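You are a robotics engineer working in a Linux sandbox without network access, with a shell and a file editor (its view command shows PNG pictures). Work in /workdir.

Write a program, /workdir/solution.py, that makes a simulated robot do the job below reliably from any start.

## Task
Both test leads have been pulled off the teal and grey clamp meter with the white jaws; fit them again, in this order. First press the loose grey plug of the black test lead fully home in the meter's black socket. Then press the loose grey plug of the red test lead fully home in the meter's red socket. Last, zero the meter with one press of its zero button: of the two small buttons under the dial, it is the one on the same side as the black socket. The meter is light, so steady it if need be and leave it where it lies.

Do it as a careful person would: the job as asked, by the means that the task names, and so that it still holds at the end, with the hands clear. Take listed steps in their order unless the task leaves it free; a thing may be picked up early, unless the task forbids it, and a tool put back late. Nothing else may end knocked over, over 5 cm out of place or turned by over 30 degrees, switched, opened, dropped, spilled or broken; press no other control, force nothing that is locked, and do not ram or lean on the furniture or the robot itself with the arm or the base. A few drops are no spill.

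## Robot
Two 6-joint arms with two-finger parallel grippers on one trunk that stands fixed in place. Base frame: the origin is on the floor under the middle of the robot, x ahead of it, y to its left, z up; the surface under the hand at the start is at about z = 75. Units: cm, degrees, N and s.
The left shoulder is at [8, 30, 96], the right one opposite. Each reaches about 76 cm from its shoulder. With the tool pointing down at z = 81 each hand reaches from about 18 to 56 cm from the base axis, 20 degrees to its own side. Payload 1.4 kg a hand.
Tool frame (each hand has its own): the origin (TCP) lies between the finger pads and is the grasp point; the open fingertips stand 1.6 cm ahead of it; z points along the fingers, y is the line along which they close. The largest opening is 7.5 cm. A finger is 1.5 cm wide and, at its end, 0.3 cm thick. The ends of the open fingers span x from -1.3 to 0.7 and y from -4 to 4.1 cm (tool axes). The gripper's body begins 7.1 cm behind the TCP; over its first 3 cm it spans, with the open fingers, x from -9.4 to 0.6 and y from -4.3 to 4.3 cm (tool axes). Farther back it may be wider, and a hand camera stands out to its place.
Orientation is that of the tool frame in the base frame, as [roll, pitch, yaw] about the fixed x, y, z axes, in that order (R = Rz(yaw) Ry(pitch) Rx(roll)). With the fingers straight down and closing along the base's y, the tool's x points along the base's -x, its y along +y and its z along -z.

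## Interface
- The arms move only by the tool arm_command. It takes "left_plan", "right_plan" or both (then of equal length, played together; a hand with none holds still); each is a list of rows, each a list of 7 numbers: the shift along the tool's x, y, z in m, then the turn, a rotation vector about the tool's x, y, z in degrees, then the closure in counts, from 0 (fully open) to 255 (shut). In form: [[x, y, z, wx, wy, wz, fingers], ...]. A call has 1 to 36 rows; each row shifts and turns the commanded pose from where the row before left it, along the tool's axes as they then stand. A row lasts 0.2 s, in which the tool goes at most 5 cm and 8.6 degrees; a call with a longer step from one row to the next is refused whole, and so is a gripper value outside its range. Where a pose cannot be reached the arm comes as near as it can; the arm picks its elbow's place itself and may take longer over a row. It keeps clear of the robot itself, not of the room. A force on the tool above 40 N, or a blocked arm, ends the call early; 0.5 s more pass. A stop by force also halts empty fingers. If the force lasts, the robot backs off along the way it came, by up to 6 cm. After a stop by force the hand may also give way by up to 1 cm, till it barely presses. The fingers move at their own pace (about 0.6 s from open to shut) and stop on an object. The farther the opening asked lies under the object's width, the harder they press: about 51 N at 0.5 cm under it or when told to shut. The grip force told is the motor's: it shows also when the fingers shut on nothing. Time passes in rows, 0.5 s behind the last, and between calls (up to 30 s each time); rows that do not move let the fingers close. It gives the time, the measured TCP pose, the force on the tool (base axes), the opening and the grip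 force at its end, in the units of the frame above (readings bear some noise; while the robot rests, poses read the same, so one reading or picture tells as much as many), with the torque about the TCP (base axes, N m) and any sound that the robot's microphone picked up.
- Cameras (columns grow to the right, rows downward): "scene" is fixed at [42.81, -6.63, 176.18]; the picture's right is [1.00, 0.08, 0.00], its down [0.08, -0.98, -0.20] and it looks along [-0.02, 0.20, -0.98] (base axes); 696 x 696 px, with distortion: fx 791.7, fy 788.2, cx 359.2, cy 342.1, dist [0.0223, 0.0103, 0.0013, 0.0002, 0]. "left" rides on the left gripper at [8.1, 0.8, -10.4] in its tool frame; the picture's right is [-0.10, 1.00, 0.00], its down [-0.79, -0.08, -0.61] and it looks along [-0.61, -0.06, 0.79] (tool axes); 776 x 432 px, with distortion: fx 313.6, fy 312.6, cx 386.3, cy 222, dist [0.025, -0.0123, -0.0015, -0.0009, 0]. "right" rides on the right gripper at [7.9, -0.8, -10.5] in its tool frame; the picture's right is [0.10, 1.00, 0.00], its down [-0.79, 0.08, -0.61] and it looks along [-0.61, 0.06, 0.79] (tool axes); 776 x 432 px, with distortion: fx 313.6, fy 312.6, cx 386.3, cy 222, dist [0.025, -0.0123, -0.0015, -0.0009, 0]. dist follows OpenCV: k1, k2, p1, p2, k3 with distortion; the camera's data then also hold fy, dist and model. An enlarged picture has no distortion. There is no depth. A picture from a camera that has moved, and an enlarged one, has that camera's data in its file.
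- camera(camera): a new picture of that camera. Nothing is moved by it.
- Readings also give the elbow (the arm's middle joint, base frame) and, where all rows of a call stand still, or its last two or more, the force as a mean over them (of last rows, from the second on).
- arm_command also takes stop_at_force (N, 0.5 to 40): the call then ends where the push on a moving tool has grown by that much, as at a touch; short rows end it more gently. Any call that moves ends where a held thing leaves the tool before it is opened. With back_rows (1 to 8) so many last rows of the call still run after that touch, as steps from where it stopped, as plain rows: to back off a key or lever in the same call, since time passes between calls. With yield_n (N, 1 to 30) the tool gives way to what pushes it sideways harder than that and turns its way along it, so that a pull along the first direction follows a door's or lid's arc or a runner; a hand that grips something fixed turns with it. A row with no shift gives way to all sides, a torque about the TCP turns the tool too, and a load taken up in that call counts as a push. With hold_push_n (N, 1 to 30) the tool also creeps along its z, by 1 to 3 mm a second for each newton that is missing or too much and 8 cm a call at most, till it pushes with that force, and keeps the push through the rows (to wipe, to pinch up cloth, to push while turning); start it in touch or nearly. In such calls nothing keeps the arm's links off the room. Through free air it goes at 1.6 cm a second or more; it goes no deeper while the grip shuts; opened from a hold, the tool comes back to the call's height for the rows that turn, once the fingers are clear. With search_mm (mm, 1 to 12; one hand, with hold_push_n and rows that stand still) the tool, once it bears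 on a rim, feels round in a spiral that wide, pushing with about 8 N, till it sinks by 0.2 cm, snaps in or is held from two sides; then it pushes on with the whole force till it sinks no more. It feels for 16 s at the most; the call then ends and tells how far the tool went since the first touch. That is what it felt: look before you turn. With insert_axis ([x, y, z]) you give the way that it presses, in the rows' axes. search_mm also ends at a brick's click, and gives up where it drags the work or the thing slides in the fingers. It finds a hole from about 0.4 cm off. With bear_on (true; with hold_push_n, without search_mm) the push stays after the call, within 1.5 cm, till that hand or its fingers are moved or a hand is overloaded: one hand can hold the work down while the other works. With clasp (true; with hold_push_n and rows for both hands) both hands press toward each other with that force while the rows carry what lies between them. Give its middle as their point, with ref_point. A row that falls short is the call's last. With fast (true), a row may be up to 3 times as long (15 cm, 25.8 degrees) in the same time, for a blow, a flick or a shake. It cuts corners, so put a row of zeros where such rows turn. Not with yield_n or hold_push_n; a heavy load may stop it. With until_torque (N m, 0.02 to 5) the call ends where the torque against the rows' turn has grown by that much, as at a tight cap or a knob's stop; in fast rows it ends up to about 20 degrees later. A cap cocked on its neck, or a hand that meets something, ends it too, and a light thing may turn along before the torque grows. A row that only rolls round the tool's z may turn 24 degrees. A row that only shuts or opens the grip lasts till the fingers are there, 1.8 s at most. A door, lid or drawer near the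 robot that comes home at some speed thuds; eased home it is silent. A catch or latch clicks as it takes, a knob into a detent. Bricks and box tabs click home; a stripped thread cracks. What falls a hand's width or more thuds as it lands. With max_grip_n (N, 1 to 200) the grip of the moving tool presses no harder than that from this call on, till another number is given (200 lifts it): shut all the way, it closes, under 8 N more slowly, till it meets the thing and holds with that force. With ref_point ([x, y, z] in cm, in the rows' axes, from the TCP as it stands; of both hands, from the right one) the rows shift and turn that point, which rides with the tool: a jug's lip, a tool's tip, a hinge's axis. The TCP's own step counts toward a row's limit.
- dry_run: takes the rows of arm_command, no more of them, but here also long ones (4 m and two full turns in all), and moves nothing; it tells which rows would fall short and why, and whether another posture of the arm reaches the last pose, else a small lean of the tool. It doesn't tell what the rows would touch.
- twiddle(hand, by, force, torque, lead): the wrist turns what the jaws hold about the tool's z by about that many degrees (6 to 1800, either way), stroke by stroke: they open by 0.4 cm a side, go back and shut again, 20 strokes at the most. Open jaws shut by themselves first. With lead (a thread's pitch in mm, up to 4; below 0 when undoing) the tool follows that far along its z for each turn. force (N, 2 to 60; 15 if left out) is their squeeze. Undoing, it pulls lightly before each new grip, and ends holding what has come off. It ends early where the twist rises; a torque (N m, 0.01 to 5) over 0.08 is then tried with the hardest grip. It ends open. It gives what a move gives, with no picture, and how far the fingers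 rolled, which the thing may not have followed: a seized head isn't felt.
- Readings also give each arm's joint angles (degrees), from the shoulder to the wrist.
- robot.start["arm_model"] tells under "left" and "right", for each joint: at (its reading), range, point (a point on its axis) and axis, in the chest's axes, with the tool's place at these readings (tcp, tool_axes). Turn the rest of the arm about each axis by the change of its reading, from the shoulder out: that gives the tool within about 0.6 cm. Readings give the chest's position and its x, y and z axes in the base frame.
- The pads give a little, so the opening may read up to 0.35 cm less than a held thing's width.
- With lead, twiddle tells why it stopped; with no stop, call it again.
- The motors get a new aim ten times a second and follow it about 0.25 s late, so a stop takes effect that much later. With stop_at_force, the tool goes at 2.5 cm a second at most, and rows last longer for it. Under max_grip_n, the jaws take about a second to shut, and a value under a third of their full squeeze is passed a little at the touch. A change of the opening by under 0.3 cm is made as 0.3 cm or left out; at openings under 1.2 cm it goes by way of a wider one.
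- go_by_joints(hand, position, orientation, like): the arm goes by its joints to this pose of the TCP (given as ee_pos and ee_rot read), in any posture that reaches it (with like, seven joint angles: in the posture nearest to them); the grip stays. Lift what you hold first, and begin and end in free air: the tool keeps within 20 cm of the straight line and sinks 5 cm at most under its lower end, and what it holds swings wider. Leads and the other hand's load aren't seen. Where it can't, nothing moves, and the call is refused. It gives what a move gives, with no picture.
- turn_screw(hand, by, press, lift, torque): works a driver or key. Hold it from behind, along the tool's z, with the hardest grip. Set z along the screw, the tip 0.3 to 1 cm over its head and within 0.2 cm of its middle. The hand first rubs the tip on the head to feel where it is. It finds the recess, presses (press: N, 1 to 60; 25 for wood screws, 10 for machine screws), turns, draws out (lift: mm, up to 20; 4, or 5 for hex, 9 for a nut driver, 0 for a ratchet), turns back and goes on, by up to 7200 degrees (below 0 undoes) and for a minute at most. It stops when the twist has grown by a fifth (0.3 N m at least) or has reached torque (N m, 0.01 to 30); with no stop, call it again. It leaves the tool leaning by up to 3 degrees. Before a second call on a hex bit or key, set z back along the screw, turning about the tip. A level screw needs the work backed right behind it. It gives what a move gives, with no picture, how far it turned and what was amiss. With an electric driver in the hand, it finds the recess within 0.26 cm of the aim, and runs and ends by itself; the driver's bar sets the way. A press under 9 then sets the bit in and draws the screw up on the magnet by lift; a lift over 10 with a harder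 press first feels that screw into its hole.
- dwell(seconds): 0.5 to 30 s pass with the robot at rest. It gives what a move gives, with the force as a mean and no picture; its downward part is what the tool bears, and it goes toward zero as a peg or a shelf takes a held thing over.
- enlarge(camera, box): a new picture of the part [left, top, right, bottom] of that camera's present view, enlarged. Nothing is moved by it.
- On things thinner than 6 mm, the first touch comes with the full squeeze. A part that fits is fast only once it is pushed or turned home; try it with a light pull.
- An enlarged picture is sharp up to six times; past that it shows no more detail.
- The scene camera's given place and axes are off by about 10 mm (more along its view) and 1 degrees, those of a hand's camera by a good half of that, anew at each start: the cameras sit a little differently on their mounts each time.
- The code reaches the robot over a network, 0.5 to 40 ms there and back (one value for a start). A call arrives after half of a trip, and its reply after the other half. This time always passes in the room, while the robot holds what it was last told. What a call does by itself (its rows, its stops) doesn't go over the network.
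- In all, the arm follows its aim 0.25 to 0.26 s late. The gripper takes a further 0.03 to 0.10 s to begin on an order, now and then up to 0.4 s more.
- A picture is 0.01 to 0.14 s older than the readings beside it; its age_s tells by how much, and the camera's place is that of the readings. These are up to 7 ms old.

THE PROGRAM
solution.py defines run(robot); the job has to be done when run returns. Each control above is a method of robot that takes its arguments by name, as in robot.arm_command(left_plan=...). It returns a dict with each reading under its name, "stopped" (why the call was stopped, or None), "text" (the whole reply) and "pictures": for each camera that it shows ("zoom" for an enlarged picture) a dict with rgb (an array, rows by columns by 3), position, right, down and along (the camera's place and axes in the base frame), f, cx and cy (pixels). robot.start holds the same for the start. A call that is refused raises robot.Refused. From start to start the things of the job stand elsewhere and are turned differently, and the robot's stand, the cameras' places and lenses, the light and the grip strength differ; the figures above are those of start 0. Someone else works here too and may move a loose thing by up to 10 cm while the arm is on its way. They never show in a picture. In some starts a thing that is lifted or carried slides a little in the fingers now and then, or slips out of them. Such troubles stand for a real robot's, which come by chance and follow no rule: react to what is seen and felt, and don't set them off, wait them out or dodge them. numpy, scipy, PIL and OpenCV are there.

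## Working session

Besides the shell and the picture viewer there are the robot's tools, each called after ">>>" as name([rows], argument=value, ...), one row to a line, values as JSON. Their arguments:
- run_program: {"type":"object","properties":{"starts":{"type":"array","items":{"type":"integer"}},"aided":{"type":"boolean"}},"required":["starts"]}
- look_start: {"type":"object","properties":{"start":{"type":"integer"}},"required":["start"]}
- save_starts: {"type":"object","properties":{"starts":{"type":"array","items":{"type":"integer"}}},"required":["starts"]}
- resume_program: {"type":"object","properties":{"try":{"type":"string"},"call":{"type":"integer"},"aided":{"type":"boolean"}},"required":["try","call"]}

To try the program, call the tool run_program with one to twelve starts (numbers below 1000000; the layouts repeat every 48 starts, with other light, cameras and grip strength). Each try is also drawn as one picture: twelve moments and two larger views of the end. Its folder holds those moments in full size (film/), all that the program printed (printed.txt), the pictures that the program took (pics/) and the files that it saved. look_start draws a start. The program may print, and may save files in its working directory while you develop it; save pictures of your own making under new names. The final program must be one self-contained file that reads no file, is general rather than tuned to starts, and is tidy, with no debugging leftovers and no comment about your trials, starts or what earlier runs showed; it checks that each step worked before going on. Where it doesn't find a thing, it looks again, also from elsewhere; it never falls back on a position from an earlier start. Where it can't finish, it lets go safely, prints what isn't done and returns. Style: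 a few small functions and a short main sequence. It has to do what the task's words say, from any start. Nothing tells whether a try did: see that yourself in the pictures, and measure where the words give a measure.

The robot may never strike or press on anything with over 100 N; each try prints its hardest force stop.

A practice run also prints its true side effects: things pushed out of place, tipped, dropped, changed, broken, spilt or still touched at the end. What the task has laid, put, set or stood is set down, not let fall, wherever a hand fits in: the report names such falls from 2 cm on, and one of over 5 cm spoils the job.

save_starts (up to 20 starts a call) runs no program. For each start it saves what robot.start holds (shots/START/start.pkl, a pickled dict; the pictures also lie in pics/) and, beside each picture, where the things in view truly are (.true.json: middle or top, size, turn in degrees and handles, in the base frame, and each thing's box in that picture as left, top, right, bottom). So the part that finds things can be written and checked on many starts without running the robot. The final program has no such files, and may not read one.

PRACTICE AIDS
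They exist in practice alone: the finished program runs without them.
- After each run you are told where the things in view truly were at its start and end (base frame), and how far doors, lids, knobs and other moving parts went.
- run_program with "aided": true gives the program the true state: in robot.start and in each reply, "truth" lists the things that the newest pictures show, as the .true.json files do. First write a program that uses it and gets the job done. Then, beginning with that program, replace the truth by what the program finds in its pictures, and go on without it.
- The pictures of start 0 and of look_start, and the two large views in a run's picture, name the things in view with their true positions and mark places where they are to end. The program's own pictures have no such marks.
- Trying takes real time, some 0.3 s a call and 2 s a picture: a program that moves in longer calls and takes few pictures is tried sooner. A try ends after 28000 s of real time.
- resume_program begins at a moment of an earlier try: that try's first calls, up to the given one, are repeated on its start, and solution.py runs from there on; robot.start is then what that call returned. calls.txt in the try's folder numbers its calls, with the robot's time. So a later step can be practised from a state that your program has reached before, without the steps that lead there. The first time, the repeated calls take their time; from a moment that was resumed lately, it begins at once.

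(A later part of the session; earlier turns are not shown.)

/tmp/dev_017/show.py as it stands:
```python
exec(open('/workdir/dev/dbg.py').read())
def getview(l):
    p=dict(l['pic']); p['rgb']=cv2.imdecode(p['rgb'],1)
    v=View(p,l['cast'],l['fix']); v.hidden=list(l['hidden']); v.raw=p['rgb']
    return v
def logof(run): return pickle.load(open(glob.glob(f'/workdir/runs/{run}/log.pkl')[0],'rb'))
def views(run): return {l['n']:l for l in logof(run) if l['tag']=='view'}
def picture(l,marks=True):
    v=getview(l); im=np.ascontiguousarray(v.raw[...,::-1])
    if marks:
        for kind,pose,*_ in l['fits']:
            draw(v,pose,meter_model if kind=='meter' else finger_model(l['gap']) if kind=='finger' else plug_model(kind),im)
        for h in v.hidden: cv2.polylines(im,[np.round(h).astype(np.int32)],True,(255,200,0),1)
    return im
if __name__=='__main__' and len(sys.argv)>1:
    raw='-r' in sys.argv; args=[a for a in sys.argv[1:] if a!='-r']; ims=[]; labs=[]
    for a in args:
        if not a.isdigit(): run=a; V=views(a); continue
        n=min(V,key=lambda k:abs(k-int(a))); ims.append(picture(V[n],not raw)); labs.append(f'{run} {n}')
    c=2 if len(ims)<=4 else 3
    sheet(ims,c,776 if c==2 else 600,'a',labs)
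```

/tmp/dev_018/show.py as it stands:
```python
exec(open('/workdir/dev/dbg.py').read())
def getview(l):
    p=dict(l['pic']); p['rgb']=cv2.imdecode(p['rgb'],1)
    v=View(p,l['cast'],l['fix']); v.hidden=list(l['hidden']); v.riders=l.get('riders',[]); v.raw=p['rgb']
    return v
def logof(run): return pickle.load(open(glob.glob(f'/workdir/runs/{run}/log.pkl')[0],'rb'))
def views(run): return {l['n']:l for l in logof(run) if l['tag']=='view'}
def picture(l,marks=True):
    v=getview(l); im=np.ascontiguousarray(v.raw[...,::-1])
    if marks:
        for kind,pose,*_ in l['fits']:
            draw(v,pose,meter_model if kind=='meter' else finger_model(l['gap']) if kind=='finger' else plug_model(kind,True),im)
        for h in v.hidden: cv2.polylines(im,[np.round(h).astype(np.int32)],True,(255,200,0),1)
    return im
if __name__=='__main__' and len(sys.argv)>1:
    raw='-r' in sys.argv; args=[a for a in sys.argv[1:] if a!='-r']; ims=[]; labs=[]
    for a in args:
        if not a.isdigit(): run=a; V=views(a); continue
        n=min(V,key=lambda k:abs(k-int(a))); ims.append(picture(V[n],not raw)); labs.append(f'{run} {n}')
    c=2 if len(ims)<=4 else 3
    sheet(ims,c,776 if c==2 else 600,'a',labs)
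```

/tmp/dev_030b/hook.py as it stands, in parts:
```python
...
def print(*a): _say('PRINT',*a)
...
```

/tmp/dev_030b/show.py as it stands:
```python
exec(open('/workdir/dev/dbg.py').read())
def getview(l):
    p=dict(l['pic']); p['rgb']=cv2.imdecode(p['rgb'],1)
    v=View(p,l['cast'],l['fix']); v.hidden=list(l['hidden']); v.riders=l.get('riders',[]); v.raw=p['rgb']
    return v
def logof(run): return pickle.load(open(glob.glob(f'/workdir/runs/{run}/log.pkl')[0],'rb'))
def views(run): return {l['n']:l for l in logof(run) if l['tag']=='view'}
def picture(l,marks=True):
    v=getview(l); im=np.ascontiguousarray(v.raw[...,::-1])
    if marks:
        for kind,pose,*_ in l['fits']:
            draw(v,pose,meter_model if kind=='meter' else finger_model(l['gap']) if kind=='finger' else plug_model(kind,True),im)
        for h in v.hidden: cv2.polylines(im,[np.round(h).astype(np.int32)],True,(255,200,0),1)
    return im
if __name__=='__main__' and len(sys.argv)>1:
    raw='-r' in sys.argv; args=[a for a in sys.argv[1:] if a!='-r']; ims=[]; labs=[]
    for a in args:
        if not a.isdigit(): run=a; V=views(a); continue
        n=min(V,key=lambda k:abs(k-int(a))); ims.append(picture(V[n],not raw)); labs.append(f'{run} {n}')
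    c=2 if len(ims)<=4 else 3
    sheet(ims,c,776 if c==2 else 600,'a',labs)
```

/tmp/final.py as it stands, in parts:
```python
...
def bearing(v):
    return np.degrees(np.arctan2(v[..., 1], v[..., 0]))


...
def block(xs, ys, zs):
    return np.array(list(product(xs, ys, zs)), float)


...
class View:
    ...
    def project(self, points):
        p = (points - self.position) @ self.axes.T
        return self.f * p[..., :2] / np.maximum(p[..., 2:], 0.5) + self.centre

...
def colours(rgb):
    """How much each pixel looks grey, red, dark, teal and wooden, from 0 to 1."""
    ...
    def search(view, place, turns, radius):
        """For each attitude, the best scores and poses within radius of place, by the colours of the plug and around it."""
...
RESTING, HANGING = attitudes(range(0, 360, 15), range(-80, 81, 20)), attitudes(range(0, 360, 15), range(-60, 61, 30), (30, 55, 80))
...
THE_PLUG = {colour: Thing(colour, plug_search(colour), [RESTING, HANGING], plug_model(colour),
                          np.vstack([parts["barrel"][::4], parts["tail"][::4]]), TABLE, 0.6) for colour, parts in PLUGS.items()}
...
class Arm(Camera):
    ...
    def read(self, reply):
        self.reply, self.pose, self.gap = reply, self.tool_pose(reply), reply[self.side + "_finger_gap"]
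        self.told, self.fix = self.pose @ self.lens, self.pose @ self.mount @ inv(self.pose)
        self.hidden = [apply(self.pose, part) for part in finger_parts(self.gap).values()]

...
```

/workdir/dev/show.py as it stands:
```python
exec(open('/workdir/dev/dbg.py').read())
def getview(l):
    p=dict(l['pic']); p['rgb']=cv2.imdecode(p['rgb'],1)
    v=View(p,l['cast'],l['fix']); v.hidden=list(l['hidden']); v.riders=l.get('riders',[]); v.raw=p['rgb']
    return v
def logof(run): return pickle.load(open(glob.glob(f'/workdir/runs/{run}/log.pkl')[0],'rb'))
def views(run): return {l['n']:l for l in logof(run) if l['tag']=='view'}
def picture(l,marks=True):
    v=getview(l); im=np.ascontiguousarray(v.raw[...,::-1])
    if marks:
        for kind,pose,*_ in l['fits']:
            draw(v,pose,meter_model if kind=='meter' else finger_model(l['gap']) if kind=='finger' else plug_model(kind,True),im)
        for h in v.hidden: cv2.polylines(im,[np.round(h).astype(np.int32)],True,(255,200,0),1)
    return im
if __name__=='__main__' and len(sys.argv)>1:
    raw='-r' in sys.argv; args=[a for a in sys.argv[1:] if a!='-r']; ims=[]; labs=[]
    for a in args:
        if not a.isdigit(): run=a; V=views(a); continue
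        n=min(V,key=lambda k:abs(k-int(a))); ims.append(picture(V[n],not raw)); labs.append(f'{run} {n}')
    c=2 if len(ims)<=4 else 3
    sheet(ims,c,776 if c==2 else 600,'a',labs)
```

View /workdir/viz/a.png

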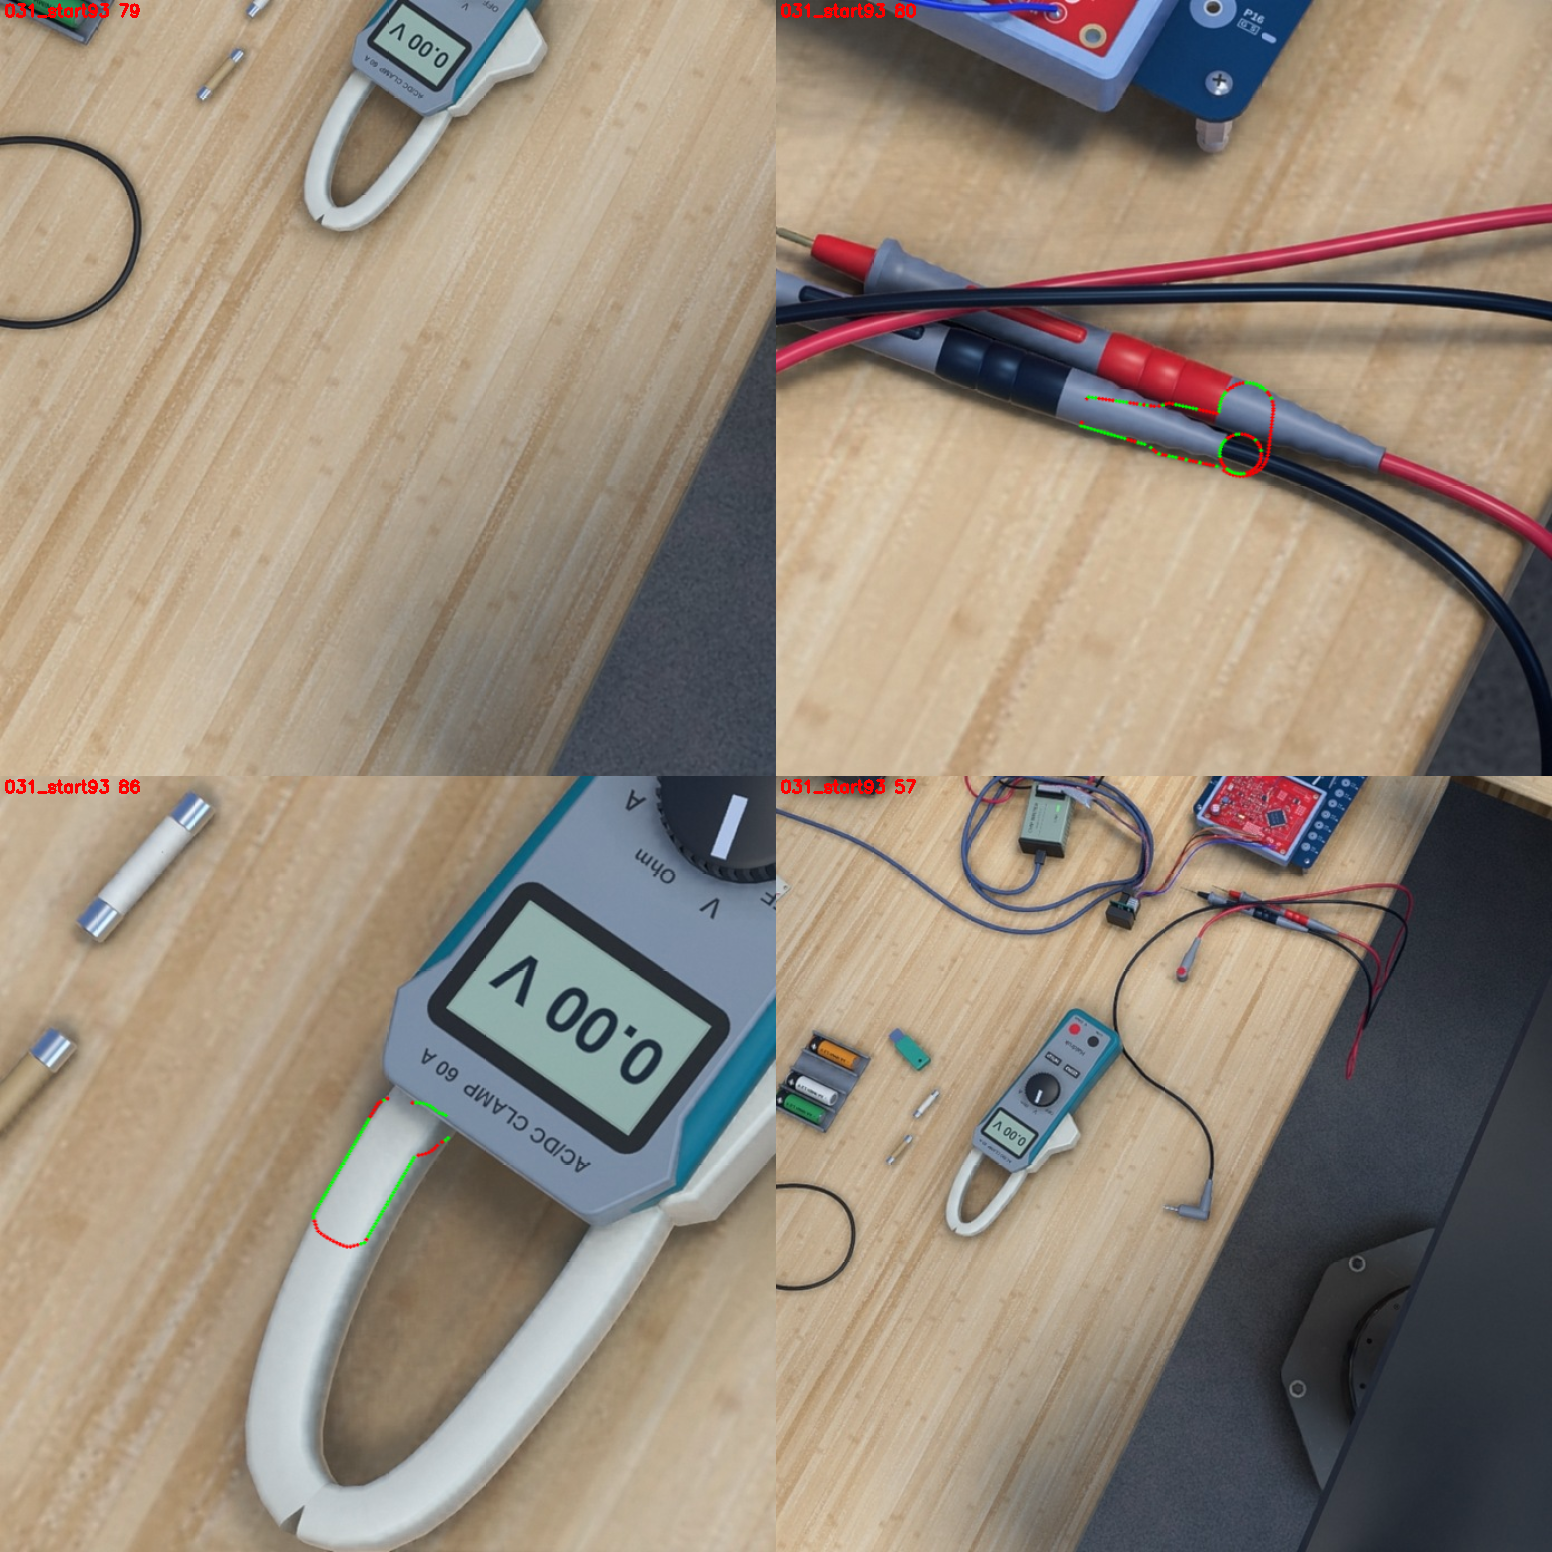

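```bash
cd /workdir; cat > dev/t53.py <<'E'
exec(open('dev/show.py').read().split("if __name__")[0])
V=views('031_start93'); v=getview(V[75]); uv=v.project(np.array([33.5,-3.4,75.])).astype(int)
im=v.raw[...,::-1]; crop=lambda a:cv2.resize(np.ascontiguousarray(a[max(uv[1]-110,0):uv[1]+110,max(uv[0]-110,0):uv[0]+110]),(660,660),interpolation=cv2.INTER_CUBIC)
c=colours(v.rgb); pl=(np.dstack([c['grey'],c['wood'],c['black']])*255).astype(np.uint8)
cv2.imwrite('viz/a.png',np.hstack([crop(im),crop(pl)]))
for turns in (RESTING,HANGING):
    f=sorted(THE_PLUG['black'].search(v,np.array([31,0,75.]),turns[::2],12.5),key=lambda p:-p[0])
    for s,p in f[:3]: print(round(s,2),p[:3,3],p[:3,2],bearing(p[:3,0]))
    for n in (74,77,78):
        s,p=max(THE_PLUG['black'].search(getview(V[n]),block((31,55),(-24,0,24),(75,))[n-74],turns[::2],12.5),key=lambda p:p[0]); print(n,round(s,2),p[:3,3])
E
python3 dev/t53.py
```

```text
0.77 [29.29 -3.15 75.  ] [0.09 0.33 0.94] -14.999999999999998
0.76 [32.91 -4.06 75.  ] [0.09 0.33 0.94] 165.0
0.74 [29.71 -1.52 75.  ] [-0.09 -0.33  0.94] -14.999999999999998
74 0.99 [ 38.26 -28.86  75.  ]
77 0.86 [ 48.57 -25.66  75.  ]
78 0.84 [57.18 -0.73 75.  ]
0.77 [32.11 -3.62 75.  ] [-0.5   0.71  0.5 ] 89.99999999999999
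0.74 [32.92 -3.23 75.  ] [-1.   -0.01  0.09] 119.99999999999999
0.73 [32.59 -3.8  75.  ] [-0.62  0.73  0.29] -165.00000000000003
74 0.85 [ 38.73 -26.42  75.  ]
77 0.83 [ 69.26 -25.9   75.  ]
78 0.85 [52.11 11.75 75.  ]
```

View /workdir/viz/a.png

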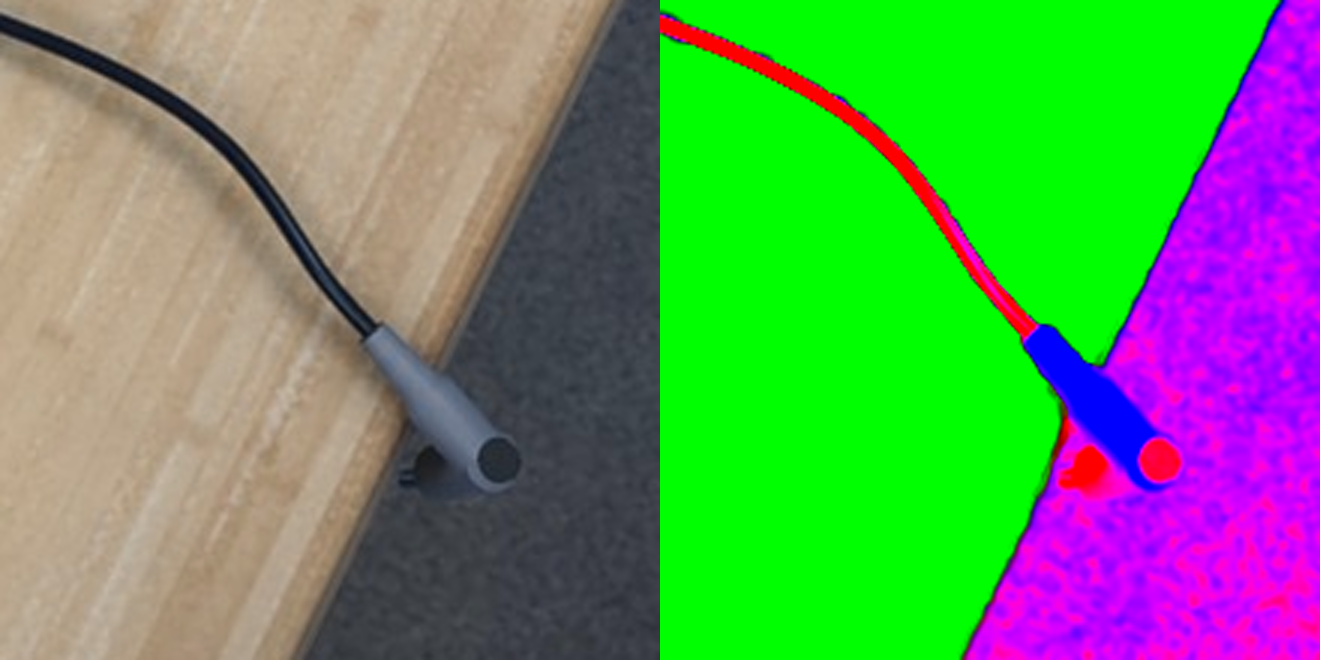

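```bash
cd /workdir; wc -l dev/p*.py dev/hook.py solution.py; cat dev/p1_geom.py dev/p2_shapes.py
```

```text
   100 dev/p1_geom.py
    56 dev/p2_shapes.py
   427 dev/p3_vision.py
   247 dev/p4_arm.py
   365 dev/p5_plan.py
   434 dev/p6_job.py
    68 dev/hook.py
  1697 solution.py
  3394 total
"""Fits both test leads to the clamp meter, black before red, and then presses its zero button."""
from functools import partial
from itertools import product
from typing import Callable, NamedTuple

import cv2
import numpy as np
from scipy.optimize import least_squares, nnls
from scipy.spatial.transform import Rotation

X, Y, Z = np.eye(3)
inv, norm = np.linalg.inv, np.linalg.norm


class Trouble(Exception):
    """A step did not work this time."""


def need(value, trouble):
    if value is None or isinstance(value, (bool, np.bool_)) and not value:
        raise Trouble(trouble)
    return value


# ---------------------------------------------------------------- geometry (cm, degrees; poses may come in stacks)

def unit(v):
    return v / norm(v, axis=-1, keepdims=True)


def turn(vector):
    return Rotation.from_rotvec(np.reshape(vector, (-1, 3)), degrees=True).as_matrix().reshape(*np.shape(vector), 3)


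def spin(degrees, axis):
    return turn(np.multiply.outer(degrees, axis))


def turn_of(R):
    return Rotation.from_matrix(R).as_rotvec(degrees=True)


def frame(origin=(0, 0, 0), R=np.eye(3)):
    T = np.zeros((*np.broadcast_shapes(np.shape(origin)[:-1], R.shape[:-2]), 4, 4))
    T[..., :3, :3], T[..., :3, 3], T[..., 3, 3] = R, origin, 1
    return T


def apply(T, points):
    origin = T[..., :3, 3] if np.ndim(points) == 1 else T[..., None, :3, 3]
    return np.asarray(points, float) @ T[..., :3, :3].swapaxes(-1, -2) + origin


def shifted(T, by):
    return frame(T[..., :3, 3] + by, T[..., :3, :3])


def level(T):
    """The same place and heading, with z straight up."""
    return frame(T[:3, 3], spin(bearing(T[:3, 0]), Z))


def angle(a, b):
    return np.degrees(np.arccos(np.clip((unit(a) * unit(b)).sum(-1), -1, 1)))


def degrees_between(A, B):
    return np.degrees(np.arccos(np.clip(((A * B)[..., :3, :3].sum((-1, -2)) - 1) / 2, -1, 1)))


def bearing(v):
    return np.degrees(np.arctan2(v[..., 1], v[..., 0]))


def ramp(value, zero, one):
    return np.clip((value - zero) / (one - zero), 0, 1)


def grid(*axes):
    """Every combination of the values, one array for each axis."""
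    return np.array(list(product(*axes)), float).T


def balls(points, radius=0.0):
    return np.concatenate([points, np.broadcast_to(radius, points.shape[:-1])[..., None]], -1)


def clearance(things, solids):
    """The gap between balls and solids, which are boxes with rounded edges: pose, lowest corner, highest corner, radius."""
    gaps = np.full(things.shape[:-2], np.inf)
    for pose, low, high, radius in solids:
        local = apply(inv(pose), things[..., :3])
        beyond = np.maximum(low - local, local - high)
        gaps = np.minimum(gaps, (norm(np.maximum(beyond, 0), axis=-1) + np.minimum(beyond.max(-1), 0) - things[..., 3]).min(-1) - radius)
    return gaps


def apart(a, b):
    a, b = a[..., :, None, :], b[..., None, :, :]
    return (norm(a[..., :3] - b[..., :3], axis=-1) - a[..., 3] - b[..., 3]).min((-1, -2))


# ---------------------------------------------------------------- shapes, as sets of convex parts

def rings(profile, axis=Z, origin=(0, 0, 0)):
    """A turned part from (place along the axis, radius) pairs."""
    a = np.linspace(0, 2 * np.pi, 32, endpoint=False)[:, None]
    circle = np.cos(a) * Y + np.sin(a) * np.cross(axis, Y)
    return np.vstack([origin + s * axis + r * circle for s, r in profile])


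def block(xs, ys, zs):
    return np.array(list(product(xs, ys, zs)), float)


def plug_parts(height, tail_height, neck, length):
    """Origin under the barrel, z up the barrel, x along the tail."""
    up = tail_height * Z
    return {"barrel": rings([(0, 0.35), (0.2, 0.55), (height - 0.229, 0.55), (height - 0.023, 0.416)]),
            "cap": rings([(height - 0.023, 0.416), (height, 0.416)]),
            "neck": rings([(0, 0.513), (neck, 0.513), (neck + 0.218, 0.394)], X, up),
            "tail": rings([(neck + 0.218, 0.394), (length, 0.295)], X, up),
            "lead": rings([(length, 0.18), (length + 0.7, 0.18)], X, up)}


def finger_parts(gap):
    """Both fingers in the tool frame: the slim end of each, and its thick root."""
    def section(side, z, front, thickness):
        pad, rear = gap / 2 + 0.015 * (1.45 - z), -0.57 - 0.79 * (1.45 - z)
        return [(front, side * pad, z), (front, side * (pad + thickness), z), (rear, side * pad, z), (rear, side * (pad + 0.3), z)]

    parts = {}
    for side in (-1, 1):
        kink = section(side, -1.264, 0.705, 0.726)
        parts["end", side] = np.array(section(side, 1.45, 0.69, 0.288) + kink)
        parts["root", side] = np.array(kink + section(side, -3.15, 0.79, 1.392))
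    return parts


TABLE = 75.0
PLUG_SIZES = {"black": (2.903, 2.38, 1.613, 3.24), "red": (1.591, 1.061, 2.066, 4.105)}
RIVAL = {"black": "red", "red": "black"}
BODY = ("barrel", "neck", "tail")
PLUGS = {colour: plug_parts(*sizes) for colour, sizes in PLUG_SIZES.items()}

# The meter's origin is on its face between the sockets, with x toward the jaws and z out of the face.
SOCKETS = {"black": 0.99 * Y, "red": -1.21 * Y}
SEATED = 0.2
ZERO = np.array([3.5, 1.1, 0.146])
METER = {**{colour: rings([(0, 0.54), (0.08, 0.54)], Z, place) for colour, place in SOCKETS.items()},
         "zero": block((3.15, 3.85), (0.305, 1.895), (0, 0.146)),
         "hold": block((3.15, 3.85), (-1.895, -0.305), (0, 0.146)),
         "dial": rings([(0, 1.627), (0.55, 1.627)], Z, 6.5 * X),
         "bezel": block((9.96, 13.05), (-2.4, 2.4), (0, 0.05)),
         "screen": block((10.3, 12.705), (-2.056, 2.056), (0.05,)),
         "panel": np.vstack([block((x,), (-y, y), (-0.155, 0)) for x, y in ((-1.26, 2.16), (4.09, 2.487), (13.5, 2.62))])}
```

```bash
cd /workdir; cat dev/p3_vision.py
```

```text
# ---------------------------------------------------------------- pictures

def wood_pixels(log):
    warm, green = log[..., 0] - log[..., 2], log[..., 1] - (log[..., 0] + log[..., 2]) / 2
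    return (warm > 0.12) & (warm < 0.75) & (abs(green) < 0.12) & (log[..., 1] > 4.3), warm, green


def colour_cast(picture):
    """Gains that give the bench's wood the same hue in every camera."""
    wood, warm, green = wood_pixels(np.log(picture["rgb"] + 8.0))
    warm, green = np.median(warm[wood]) - 0.29, np.median(green[wood]) - 0.02
    return np.exp([-warm / 2, -green, warm / 2])


class View:
    """An enlarged picture, colour-balanced, with its pinhole camera, the outlines of what hides things, and parts that ride on them."""

    def __init__(self, picture, cast, fix):
        self.axes = np.array([picture["right"], picture["down"], picture["along"]]) @ fix[:3, :3].T
        self.position = apply(fix, picture["position"])
        self.f, self.centre = picture["f"], np.array([picture["cx"], picture["cy"]])
        rgb = cv2.GaussianBlur(((picture["rgb"] + 8.0) * cast).astype(np.float32), (0, 0), 0.8)
        wood = wood_pixels(np.log(rgb[::3, ::3]))[0]
        self.rgb = rgb / (np.median(rgb[::3, ::3, 1][wood]) if wood.mean() > 0.05 else 170)
        self.size = np.array(rgb.shape[1::-1])
        self.hidden, self.riders = [], []

    def project(self, points):
        p = (points - self.position) @ self.axes.T
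        return self.f * p[..., :2] / np.maximum(p[..., 2:], 0.5) + self.centre

    def scale(self, point):
        """Pixels per cm at a point."""
        return self.f / max((point - self.position) @ self.axes[2], 0.5)

    def on_level(self, pixel, height):
        ray = np.append((pixel - self.centre) / self.f, 1) @ self.axes
        return self.position + ray * (height - self.position[2]) / min(ray[2], -0.05)

    def sample(self, pixels):
        pixels = pixels.astype(np.float32)
        return cv2.remap(self.rgb, pixels[..., 0], pixels[..., 1], cv2.INTER_LINEAR, borderMode=cv2.BORDER_REPLICATE)

    def hull(self, pose, part):
        """Outline of a convex part: its vertex numbers and their pixels."""
        pixels = self.project(apply(pose, part))
        order = cv2.convexHull(pixels.astype(np.float32), returnPoints=False)[:, 0]
        return order, pixels[order]

    def planes(self):
        planes = colours(self.rgb)
        for plane, polygon in product(planes.values(), self.hidden):
            cv2.fillConvexPoly(plane, np.round(polygon).astype(np.int32), 0)
        return planes


def colours(rgb):
    """How much each pixel looks grey, red, dark, teal and wooden, from 0 to 1."""
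    r, g, b = np.moveaxis(np.log(rgb), -1, 0)
    warm, green = r - b, g - (r + b) / 2
    plain = ramp(warm, 0.12, 0.0) * ramp(warm, -0.75, -0.55) * ramp(abs(green), 0.16, 0.10)
    return {"grey": plain * ramp(g, -1.25, -0.9),
            "red": ramp(r - g, 0.25, 0.45),
            "black": ramp(np.maximum(r, g), -0.55, -0.95) * ramp(g - r, 0.55, 0.35),
            "teal": ramp(g - r, 0.3, 0.55) * ramp(b - g, 0.4, 0.25),
            "wood": ramp(warm, 0.05, 0.17) * ramp(r - g, 0.4, 0.28) * ramp(g, -0.9, -0.6)}


def outside(polygon, pixels):
    """Signed distance of pixels from a convex polygon, positive outside."""
    edges = np.roll(polygon, -1, 0) - polygon
    normals = edges[:, ::-1] * [1, -1] / (norm(edges, axis=1)[:, None] + 1e-9)
    return (pixels @ normals.T - (polygon * normals).sum(1)).max(1)


def outline(view, pose, parts, name, step, covers=()):
    """Samples along the visible outline of one part: model points and outward normals in the picture."""
    order, polygon = view.hull(pose, parts[name])
    edges = np.roll(polygon, -1, 0) - polygon
    lengths = norm(edges, axis=1)
    ends = np.cumsum(lengths)
    scale = view.scale(apply(pose, parts[name].mean(0)))
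    along = np.arange(step * scale / 2, ends[-1], step * scale)[:2000]
    k = np.searchsorted(ends, along)
    share = (1 - (ends[k] - along) / lengths[k])[:, None]
    points = parts[name][order[k]] * (1 - share) + parts[name][np.roll(order, -1)[k]] * share
    pixels = view.project(apply(pose, points))
    seen = ((pixels > 4) & (pixels < view.size - 5)).all(1)
    for cover in covers:
        seen &= outside(view.hull(pose, parts[cover])[1], pixels) > 0.02 * scale
    for cover in view.hidden + [view.hull(pose, part)[1] for part in view.riders]:
        seen &= outside(cover, pixels) > 0.06 * scale
    return points[seen], (edges[k][:, ::-1] * [1, -1] / lengths[k, None])[seen]


def find_edges(view, pixels, normals, reach, rate):
    """Along each normal, the offset of the best edge within reach, and how good it is."""
    offsets = np.arange(-np.ceil(reach) - 4, np.ceil(reach) + 5)
    strip = view.sample(pixels[:, None] + offsets[:, None] * normals[:, None])
    inner, outer = strip[:, :-6], strip[:, 6:]
    slope = norm(strip[:, 4:-2] - strip[:, 2:-4], axis=-1)
    peak = np.zeros(slope.shape, bool)
    peak[:, 1:-1] = (slope[:, 1:-1] >= slope[:, :-2]) & (slope[:, 1:-1] > slope[:, 2:])
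    worth = peak * rate(inner, outer) * slope / (slope + 0.12)
    k = (worth * np.exp(-0.5 * (offsets[3:-3] / reach) ** 2)).argmax(1).clip(1, slope.shape[1] - 2)
    rows = np.arange(len(k))
    before, at, after = slope[rows, k - 1], slope[rows, k], slope[rows, k + 1]
    return offsets[3:-3][k] + np.clip((after - before) / (4 * at - 2 * before - 2 * after + 1e-6), -0.5, 0.5), worth[rows, k]


def match(view, pose, model, reach):
    """Model outline points, their normals, the edges found for them and the weights of these."""
    found = []
    for points, normals, rate in model(view, pose):
        if len(points):
            pixels = view.project(apply(pose, points))
            offsets, worth = find_edges(view, pixels, normals, reach, rate)
            found.append((points, normals, pixels + offsets[:, None] * normals, ramp(worth, 0.05, 0.3)))
    return [np.concatenate(column) for column in zip(*found)] if found else None


REACHES, LOOSE = (0.5, 0.4, 0.3, 0.2, 0.1, 0.05, 0.03), (3, 3, 3, 30, 30, 30)


def fit(view, pose, model, reaches, slack=LOOSE, prior=None):
    """Pull a model onto the picture's edges; gives the pose, the share of its outline found, and the count."""
    prior = pose if prior is None else prior
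    scale = view.scale(pose[:3, 3])
    for reach in reaches:
        reach = max(reach * scale, 2.5)
        found = match(view, pose, model, reach)
        if found is None or found[3].sum() < 8:
            return pose, 0.0, 0
        points, normals, edges, weights = found

        def moved(step):
            return pose @ frame(step[:3], turn(step[3:]))

        def misses(T):
            return ((view.project(apply(T, points)) - edges) * normals).sum(1)

        def residuals(step):
            T = moved(step)
            drift = inv(prior) @ T
            miss = misses(T) / max(reach / 5, 0.6)
            return np.concatenate([np.sqrt(weights * np.log1p(miss ** 2)) * np.sign(miss),
                                   np.append(drift[:3, 3], turn_of(drift[:3, :3])) / slack])

        pose = moved(least_squares(residuals, np.zeros(6), method="lm", x_scale=[1, 1, 1, 20, 20, 20], max_nfev=60).x)
    good = weights * (abs(misses(pose)) < max(1.2, 0.02 * scale))
    return pose, good.mean(), good.sum()


def contrast(channels, sign):
    """Rates edges that get brighter (sign 1) or darker (sign -1) toward the outside."""
    def rate(inner, outer):
        return ramp(sign * np.log(outer[..., channels].mean(-1) / inner[..., channels].mean(-1)), 0.05, 0.3)
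    return rate


def unveiled(view, pose, points, normals, colour):
    """The samples of an outline that do not lie under a lead of this colour."""
    if not len(points):
        return points, normals
    across = np.array([[-0.45], [0], [0.45]]) * view.scale(pose[:3, 3]) * normals[:, None]
    inner, middle, outer = colours(view.sample(view.project(apply(pose, points))[:, None] + across))[colour].T
    keep = middle - np.maximum(inner, outer) < 0.6
    return points[keep], normals[keep]


def plug_model(colour, shaded=False):
    parts = PLUGS[colour]

    def body_edge(inner, outer):
        within, beyond = colours(inner), colours(outer)
        return np.maximum(within["grey"] * (1 - 0.5 * beyond["grey"]), shaded * within["black"] * (1 - beyond["black"]) * contrast([0, 1, 2], 1)(inner, outer))

    def cap_edge(inner, outer):
        return contrast([1], 1)(inner, outer) * (1 - 0.7 * colours(inner)["grey"] * colours(outer)["grey"] * ramp(inner[..., 1], 0.5, 0.8))

    def model(view, pose):
        for name in BODY:
            yield *unveiled(view, pose, *outline(view, pose, parts, name, 0.07, [n for n in parts if n != name]), RIVAL[colour]), body_edge
        if angle(pose[:3, 2], view.position - apply(pose, parts["cap"].mean(0))) < 82:
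            yield *outline(view, pose, parts, "cap", 0.06), cap_edge
    return model


def meter_model(view, pose):
    def on_panel(inner, outer):
        return contrast([1, 2], 1)(inner, outer) * colours(outer)["grey"]

    def panel_edge(inner, outer):
        return colours(inner)["grey"] * contrast([0], -1)(inner, outer) * ramp(np.log(outer[..., 1] / outer[..., 0]), 0.1, 0.3)

    for name in ("black", "red", "zero", "hold"):
        yield *outline(view, pose, METER, name, 0.08, ["dial"]), on_panel
    yield *outline(view, pose, METER, "dial", 0.3), on_panel
    yield *outline(view, pose, METER, "bezel", 0.3, ["dial"]), on_panel
    yield *outline(view, pose, METER, "screen", 0.3, ["dial"]), contrast([1], -1)
    points, normals = outline(view, pose, METER, "panel", 0.15, ["dial", "zero", "hold"])
    keep = (points[:, 0] < 9.5) & ((points[:, 0] > -0.9) | (abs(points[:, 1]) < 1.8))
    yield points[keep], normals[keep], panel_edge


def finger_model(gap):
    parts = finger_parts(gap)

    def edge(inner, outer):
        return np.maximum(contrast([0], 1)(inner, outer), contrast([2], 1)(inner, outer)) * ramp(inner.max(-1), 0.75, 0.55)

    def model(view, pose):
        for name in parts:
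            points, normals = outline(view, pose, parts, name, 0.06, [n for n in parts if n != name])
            keep = points[:, 2] > -1.6
            yield points[keep], normals[keep], edge
    return model


def stencils(polygons, size):
    """A function that draws the mask of some of these convex outlines."""
    def mask(*names, grow=0):
        drawn = np.zeros(size, np.uint8)
        for name in names:
            cv2.fillConvexPoly(drawn, cv2.convexHull(np.round(polygons[name] * 16).astype(np.int32)), 1, shift=4)
        return cv2.dilate(drawn, np.ones((3, 3), np.uint8), iterations=round(grow)).astype(np.float32)
    return mask


def spread(mask, least=1):
    return mask / max(mask.sum(), least)


def peaks(area, pattern, apart):
    """Slide a pattern over an area; gives the score and the place of the two best matches."""
    scores = cv2.matchTemplate(area.astype(np.float32), np.dstack(list(pattern.values())).astype(np.float32), cv2.TM_CCORR)
    for _ in range(2):
        _, score, _, spot = cv2.minMaxLoc(scores)
        yield score, np.array(spot)
        cv2.circle(scores, spot, int(apart), -1, -1)


def plug_search(colour):
    def search(view, place, turns, radius):
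        """For each attitude, the best scores and poses within radius of place, by the colours of the plug and around it."""
        density = 8 if radius < 8 else 5.6
        k, reach, half = density / view.scale(place), int(radius * density), int(5.5 * density)
        corner, planes = np.round((view.project(place) + 0.5) * k - 0.5) - reach, view.planes()
        area = cv2.resize(np.dstack([planes[name] for name in ("grey", "wood", colour)]), None, fx=k, fy=k, interpolation=cv2.INTER_AREA)
        area = cv2.warpAffine(area, np.column_stack([np.eye(2), half - corner]), (2 * (reach + half) + 1,) * 2)
        for R in turns:
            mask = stencils({name: (view.project(place + part @ R.T) - view.project(place)) * k + half for name, part in PLUGS[colour].items()}, (2 * half + 1,) * 2)
            cap = mask("cap") * (angle(R[:, 2], view.position - place) < 82)
            body, lead = spread(mask(*BODY) * (1 - cap)), mask("lead") * (1 - mask(*BODY))
            around = spread(mask(*BODY, grow=0.4 * density) * (1 - mask(*PLUGS[colour])))
            pattern = {"grey": 0.7 * body - 0.5 * around, "wood": 0.5 * around - 0.4 * body,
                       colour: 0.3 * spread(cap, density ** 2 / 5) + 0.3 * spread(lead, density ** 2 / 8) - 0.5 * body}
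            for score, spot in peaks(area, pattern, 3 * density):
                yield score, frame(view.on_level((corner + spot + 0.5) / k - 0.5, place[2]), R)
    return search


def detail(image):
    return cv2.GaussianBlur(image, (0, 0), 0.8) - cv2.GaussianBlur(image, (0, 0), 2.5)


def meter_search(view, place, turns, radius):
    """For each attitude and height, the best scores and poses within radius of place, by the picture as it falls on the face's plane."""
    density, corner, size = 5, np.array([-2.4, -3.2]), (33, 82)
    mask = stencils({name: (part[:, :2] - corner) * density for name, part in dict(METER, case=block((-2.2, 12), (-3, 3), (0,))).items()}, size)
    dark = mask("black", "zero", "hold", "dial")
    face, marks = spread(mask("panel") * (1 - dark) * (1 - mask("red", "bezel"))), detail(1.5 * mask("screen") - mask("bezel") - dark)
    pattern = {"grey": 0.4 * face - 0.2 * spread(dark), "teal": 0.4 * spread(mask("case") * (1 - mask("panel"))) - 0.4 * face,
               "red": 0.3 * spread(mask("red")) - 0.3 * face, "black": 0.15 * spread(mask("black")) + 0.15 * spread(mask("dial")) - 0.3 * face,
               "light": 0.7 * marks / abs(marks).sum()}
    planes = dict(view.planes(), light=np.log(view.rgb.max(-1)))
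    planes = [cv2.blur(planes[name], (int(view.scale(place) / 8 + 1),) * 2) for name in pattern]
    reach, distance = int(radius * density), norm(view.position - place)
    lattice = np.dstack(np.meshgrid(np.arange(-reach, size[1] + reach), np.arange(-reach, size[0] + reach), 0)) / density + [*corner, 0]
    for R, level in product(turns, range(-int(60 / distance), int(60 / distance) + 1)):
        pose = frame(place + level * distance / 20 * Z, R)
        pixels = view.project(apply(pose, lattice)).astype(np.float32)
        *area, light = (cv2.remap(plane, pixels, None, cv2.INTER_LINEAR) for plane in planes)
        for score, spot in peaks(np.dstack([*area, np.clip(detail(light) / 0.1, -1, 1)]), pattern, 3 * density):
            yield score, pose @ frame(np.append(spot - reach, 0) / density)


def likeliest(found):
    return [pose for _, pose in sorted(found, key=lambda pair: -pair[0])]


def attitudes(yaws, rolls=(0,), pitches=(0,)):
    yaw, roll, pitch = grid(yaws, rolls, pitches)
    return spin(yaw, Z) @ spin(pitch, Y) @ spin(roll, X)


class Thing(NamedTuple):
    """How a thing is recognised: a coarse colour pattern finds it, an outline model gives its pose if the least share of it shows."""
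    name: str
    search: Callable
    attitudes: list
    model: Callable
    corners: np.ndarray
    height: float
    least: float


RESTING, HANGING = attitudes(range(0, 360, 15), range(-80, 81, 20)), attitudes(range(0, 360, 15), range(-60, 61, 30), (30, 55, 80))
THE_METER = Thing("meter", meter_search, [attitudes(range(0, 360, 5))], meter_model, block((-1.5, 7), (-2.5, 2.5), (0,)), TABLE + 3.1, 0.5)
THE_PLUG = {colour: Thing(colour, plug_search(colour), [RESTING, HANGING], plug_model(colour),
                          np.vstack([parts["barrel"][::4], parts["tail"][::4]]), TABLE, 0.6) for colour, parts in PLUGS.items()}
LEAD_STEP = 0.7


def best_fit(view, model, guesses, reaches=REACHES, **options):
    return max((fit(view, guess, model, reaches, **options) for guess in guesses), key=lambda result: result[1] * result[2])


def wears_colour(view, colour, plug):
    """Whether the cap and the lead of a plug have this colour."""
    parts = PLUGS[colour]
    spots = np.vstack([0.5 * (parts[name] + parts[name].mean(0))[::8] for name in ("cap", "lead")])
    return (colours(view.sample(view.project(apply(plug, spots))[None]))["red"].mean() > 0.3) == (colour == "red")


def trace_lead(view, colour, plug):
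    """Follow a lead from its plug for as long as it shows; gives its points and how clearly each one shows."""
    r, g, _ = np.moveaxis(np.log(view.rgb), -1, 0)
    plane = (r - g if colour == "red" else -np.maximum(r, g) - colours(view.rgb)["teal"]).astype(np.float32)
    neck, end = view.project(apply(plug, block((0, PLUG_SIZES[colour][3]), (0,), (PLUG_SIZES[colour][1],))))
    paths, headings, scores = np.array([[[*end, 1]]]), np.radians([bearing(end - neck)]), np.zeros(1)
    best, bends, scale = (0, paths[0]), np.radians(np.arange(-24, 25, 6)), view.scale(plug[:3, 3])
    for _ in range(60):
        parents, bend = np.repeat(np.arange(len(scores)), len(bends)), np.tile(bends, len(scores))
        headings = headings[parents] + bend
        ahead = np.column_stack([np.cos(headings), np.sin(headings)]) * scale
        tips = paths[parents, -1, :2] + LEAD_STEP * ahead
        across = (tips[:, None] + np.array([[-0.45], [0], [0.45]]) * (ahead[:, None, ::-1] * [1, -1])).astype(np.float32)
        left, middle, right = cv2.remap(plane, across[..., 0], across[..., 1], cv2.INTER_LINEAR, borderMode=cv2.BORDER_REPLICATE).T
        marks = np.column_stack([tips, ramp(middle - np.maximum(left, right), 0.05, 0.45)])
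        scores = scores[parents] + marks[:, 2] - 0.35 - 2 * bend ** 2
        order = np.argsort(-scores)
        cells = np.round(np.column_stack([tips / scale / 0.15, headings / 0.2]))[order]
        keep = order[np.sort(np.unique(cells, axis=0, return_index=True)[1])[:150]]
        paths, headings, scores = np.concatenate([paths[parents[keep]], marks[keep, None]], 1), headings[keep], scores[keep]
        best = max(best, (scores[0], paths[0]), key=lambda pair: pair[0])
    return np.array([view.on_level(mark[:2], TABLE + 1.2) for mark in best[1]]), best[1][:, 2]


def bare_spots(view):
    """Places on the bench with nothing thicker than a lead around them."""
    places = block(np.arange(24, 56, 2), np.arange(-30, 31, 2), (TABLE,))
    scale = view.scale(places.mean(0))
    wood = cv2.blur(colours(view.rgb)["wood"], (int(1.5 * scale),) * 2) > 0.45
    room = cv2.distanceTransform(wood.astype(np.uint8), cv2.DIST_L2, 5) / scale
    columns, rows = np.clip(view.project(places), 0, view.size - 1).astype(int).T
    return places[room[rows, columns] >= min(5.5, room[rows, columns].max() - 1)]


class Link:
    """The robot's controls, with a record of what its microphone has picked up."""

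    def __init__(self, robot):
        self.robot, self.start, self.sounds = robot, robot.start, ""

    def call(self, control, **arguments):
        try:
            reply = getattr(self.robot, control)(**arguments)
        except self.robot.Refused as refusal:
            raise Trouble(f"the robot refused: {refusal}")
        self.sounds += " " + str(reply.get("heard") or "")
        return reply


class Camera:
    """A camera that takes enlarged pictures of given places and finds things in them."""

    def __init__(self, link, name):
        picture = link.start["pictures"][name]
        self.link, self.name, self.cast = link, name, colour_cast(picture)
        self.size, self.f, self.centre = np.array(picture["rgb"].shape[1::-1]), picture["f"], np.array([picture["cx"], picture["cy"]])
        self.told = frame(picture["position"], np.array([picture["right"], picture["down"], picture["along"]]).T)
        self.fix, self.hidden = np.eye(4), []

    def look(self, points, margin, covers=(), riders=()):
        local = apply(inv(self.fix @ self.told), points)
        depth = np.maximum(local[:, 2:], 3)
        pixels, margin = self.f * local[:, :2] / depth + self.centre, margin * self.f / np.median(depth)
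        low, high = pixels.min(0) - margin, pixels.max(0) + margin
        half = self.size / 2 * np.clip(((high - low) / self.size).max(), 1 / 6, 1)
        middle = np.clip((low + high) / 2, half, self.size - half)
        reply = self.link.call("enlarge", camera=self.name, box=[int(round(v)) for v in (*(middle - half), *(middle + half))])
        view = View(reply["pictures"]["zoom"], self.cast, self.fix)
        view.hidden, view.riders = [view.hull(np.eye(4), part)[1] for part in (*self.hidden, *covers)], riders
        return view

    def recognise(self, thing, guess, radius, covers=(), riders=(), turns=()):
        """The thing's pose if it lies within radius of the guess, turned about as guessed or as in turns; else None."""
        view = self.look(apply(guess, thing.corners), radius, covers, riders)
        nods, yaws = grid((-7, 0, 7), range(-12, 13, 4))
        found = likeliest(thing.search(view, guess[:3, 3], [*spin(nods, view.axes[0]) @ guess[:3, :3] @ spin(yaws, Z), *turns], radius))[:5]
        pose, share, count = best_fit(view, thing.model, [guess, frame(found[0][:3, 3], guess[:3, :3])] + found)
        return pose if share > thing.least and count > 40 and (thing is THE_METER or wears_colour(view, thing.name, pose)) else None

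    def follow(self, thing, guess, covers=(), riders=()):
        """The pose of a thing that is known to within a few millimetres, or None; if much is hidden, it is looked for all around first."""
        view = self.look(apply(guess, thing.corners), 0.8, covers, riders)
        for reaches, slack in (REACHES, LOOSE), (REACHES[2:], (0.3, 0.3, 0.3, 3, 3, 3)):
            pose, share, count = best_fit(view, thing.model, [guess], reaches, slack=slack)
            if share > thing.least + 0.1 and count > 40:
                return pose
        found = self.recognise(thing, guess, 4, covers, riders)
        return pose if found is None and share > 0.4 and count > 30 else found

    def hunt(self, thing, xs, ys, radius, covers=(), riders=()):
        """Go over a grid of cells, then look closely at the likeliest places; gives the thing's pose or None."""
        views = [(self.look(cell + block((-radius, radius), (-radius, radius), (0,)), 3, covers), cell) for cell in block(xs, ys, (thing.height,))]
        for turns in thing.attitudes:
            tried = []
            for guess in likeliest(pair for view, cell in views for pair in thing.search(view, cell, turns[::2], radius + 0.5)):
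                if len(tried) < 6 and all(norm(guess[:3, 3] - place) > 3 for place in tried):
                    tried.append(guess[:3, 3])
                    pose = self.recognise(thing, guess, 2.5, covers, riders, () if thing is THE_METER else turns)
                    if pose is not None:
                        return pose
        return None
```

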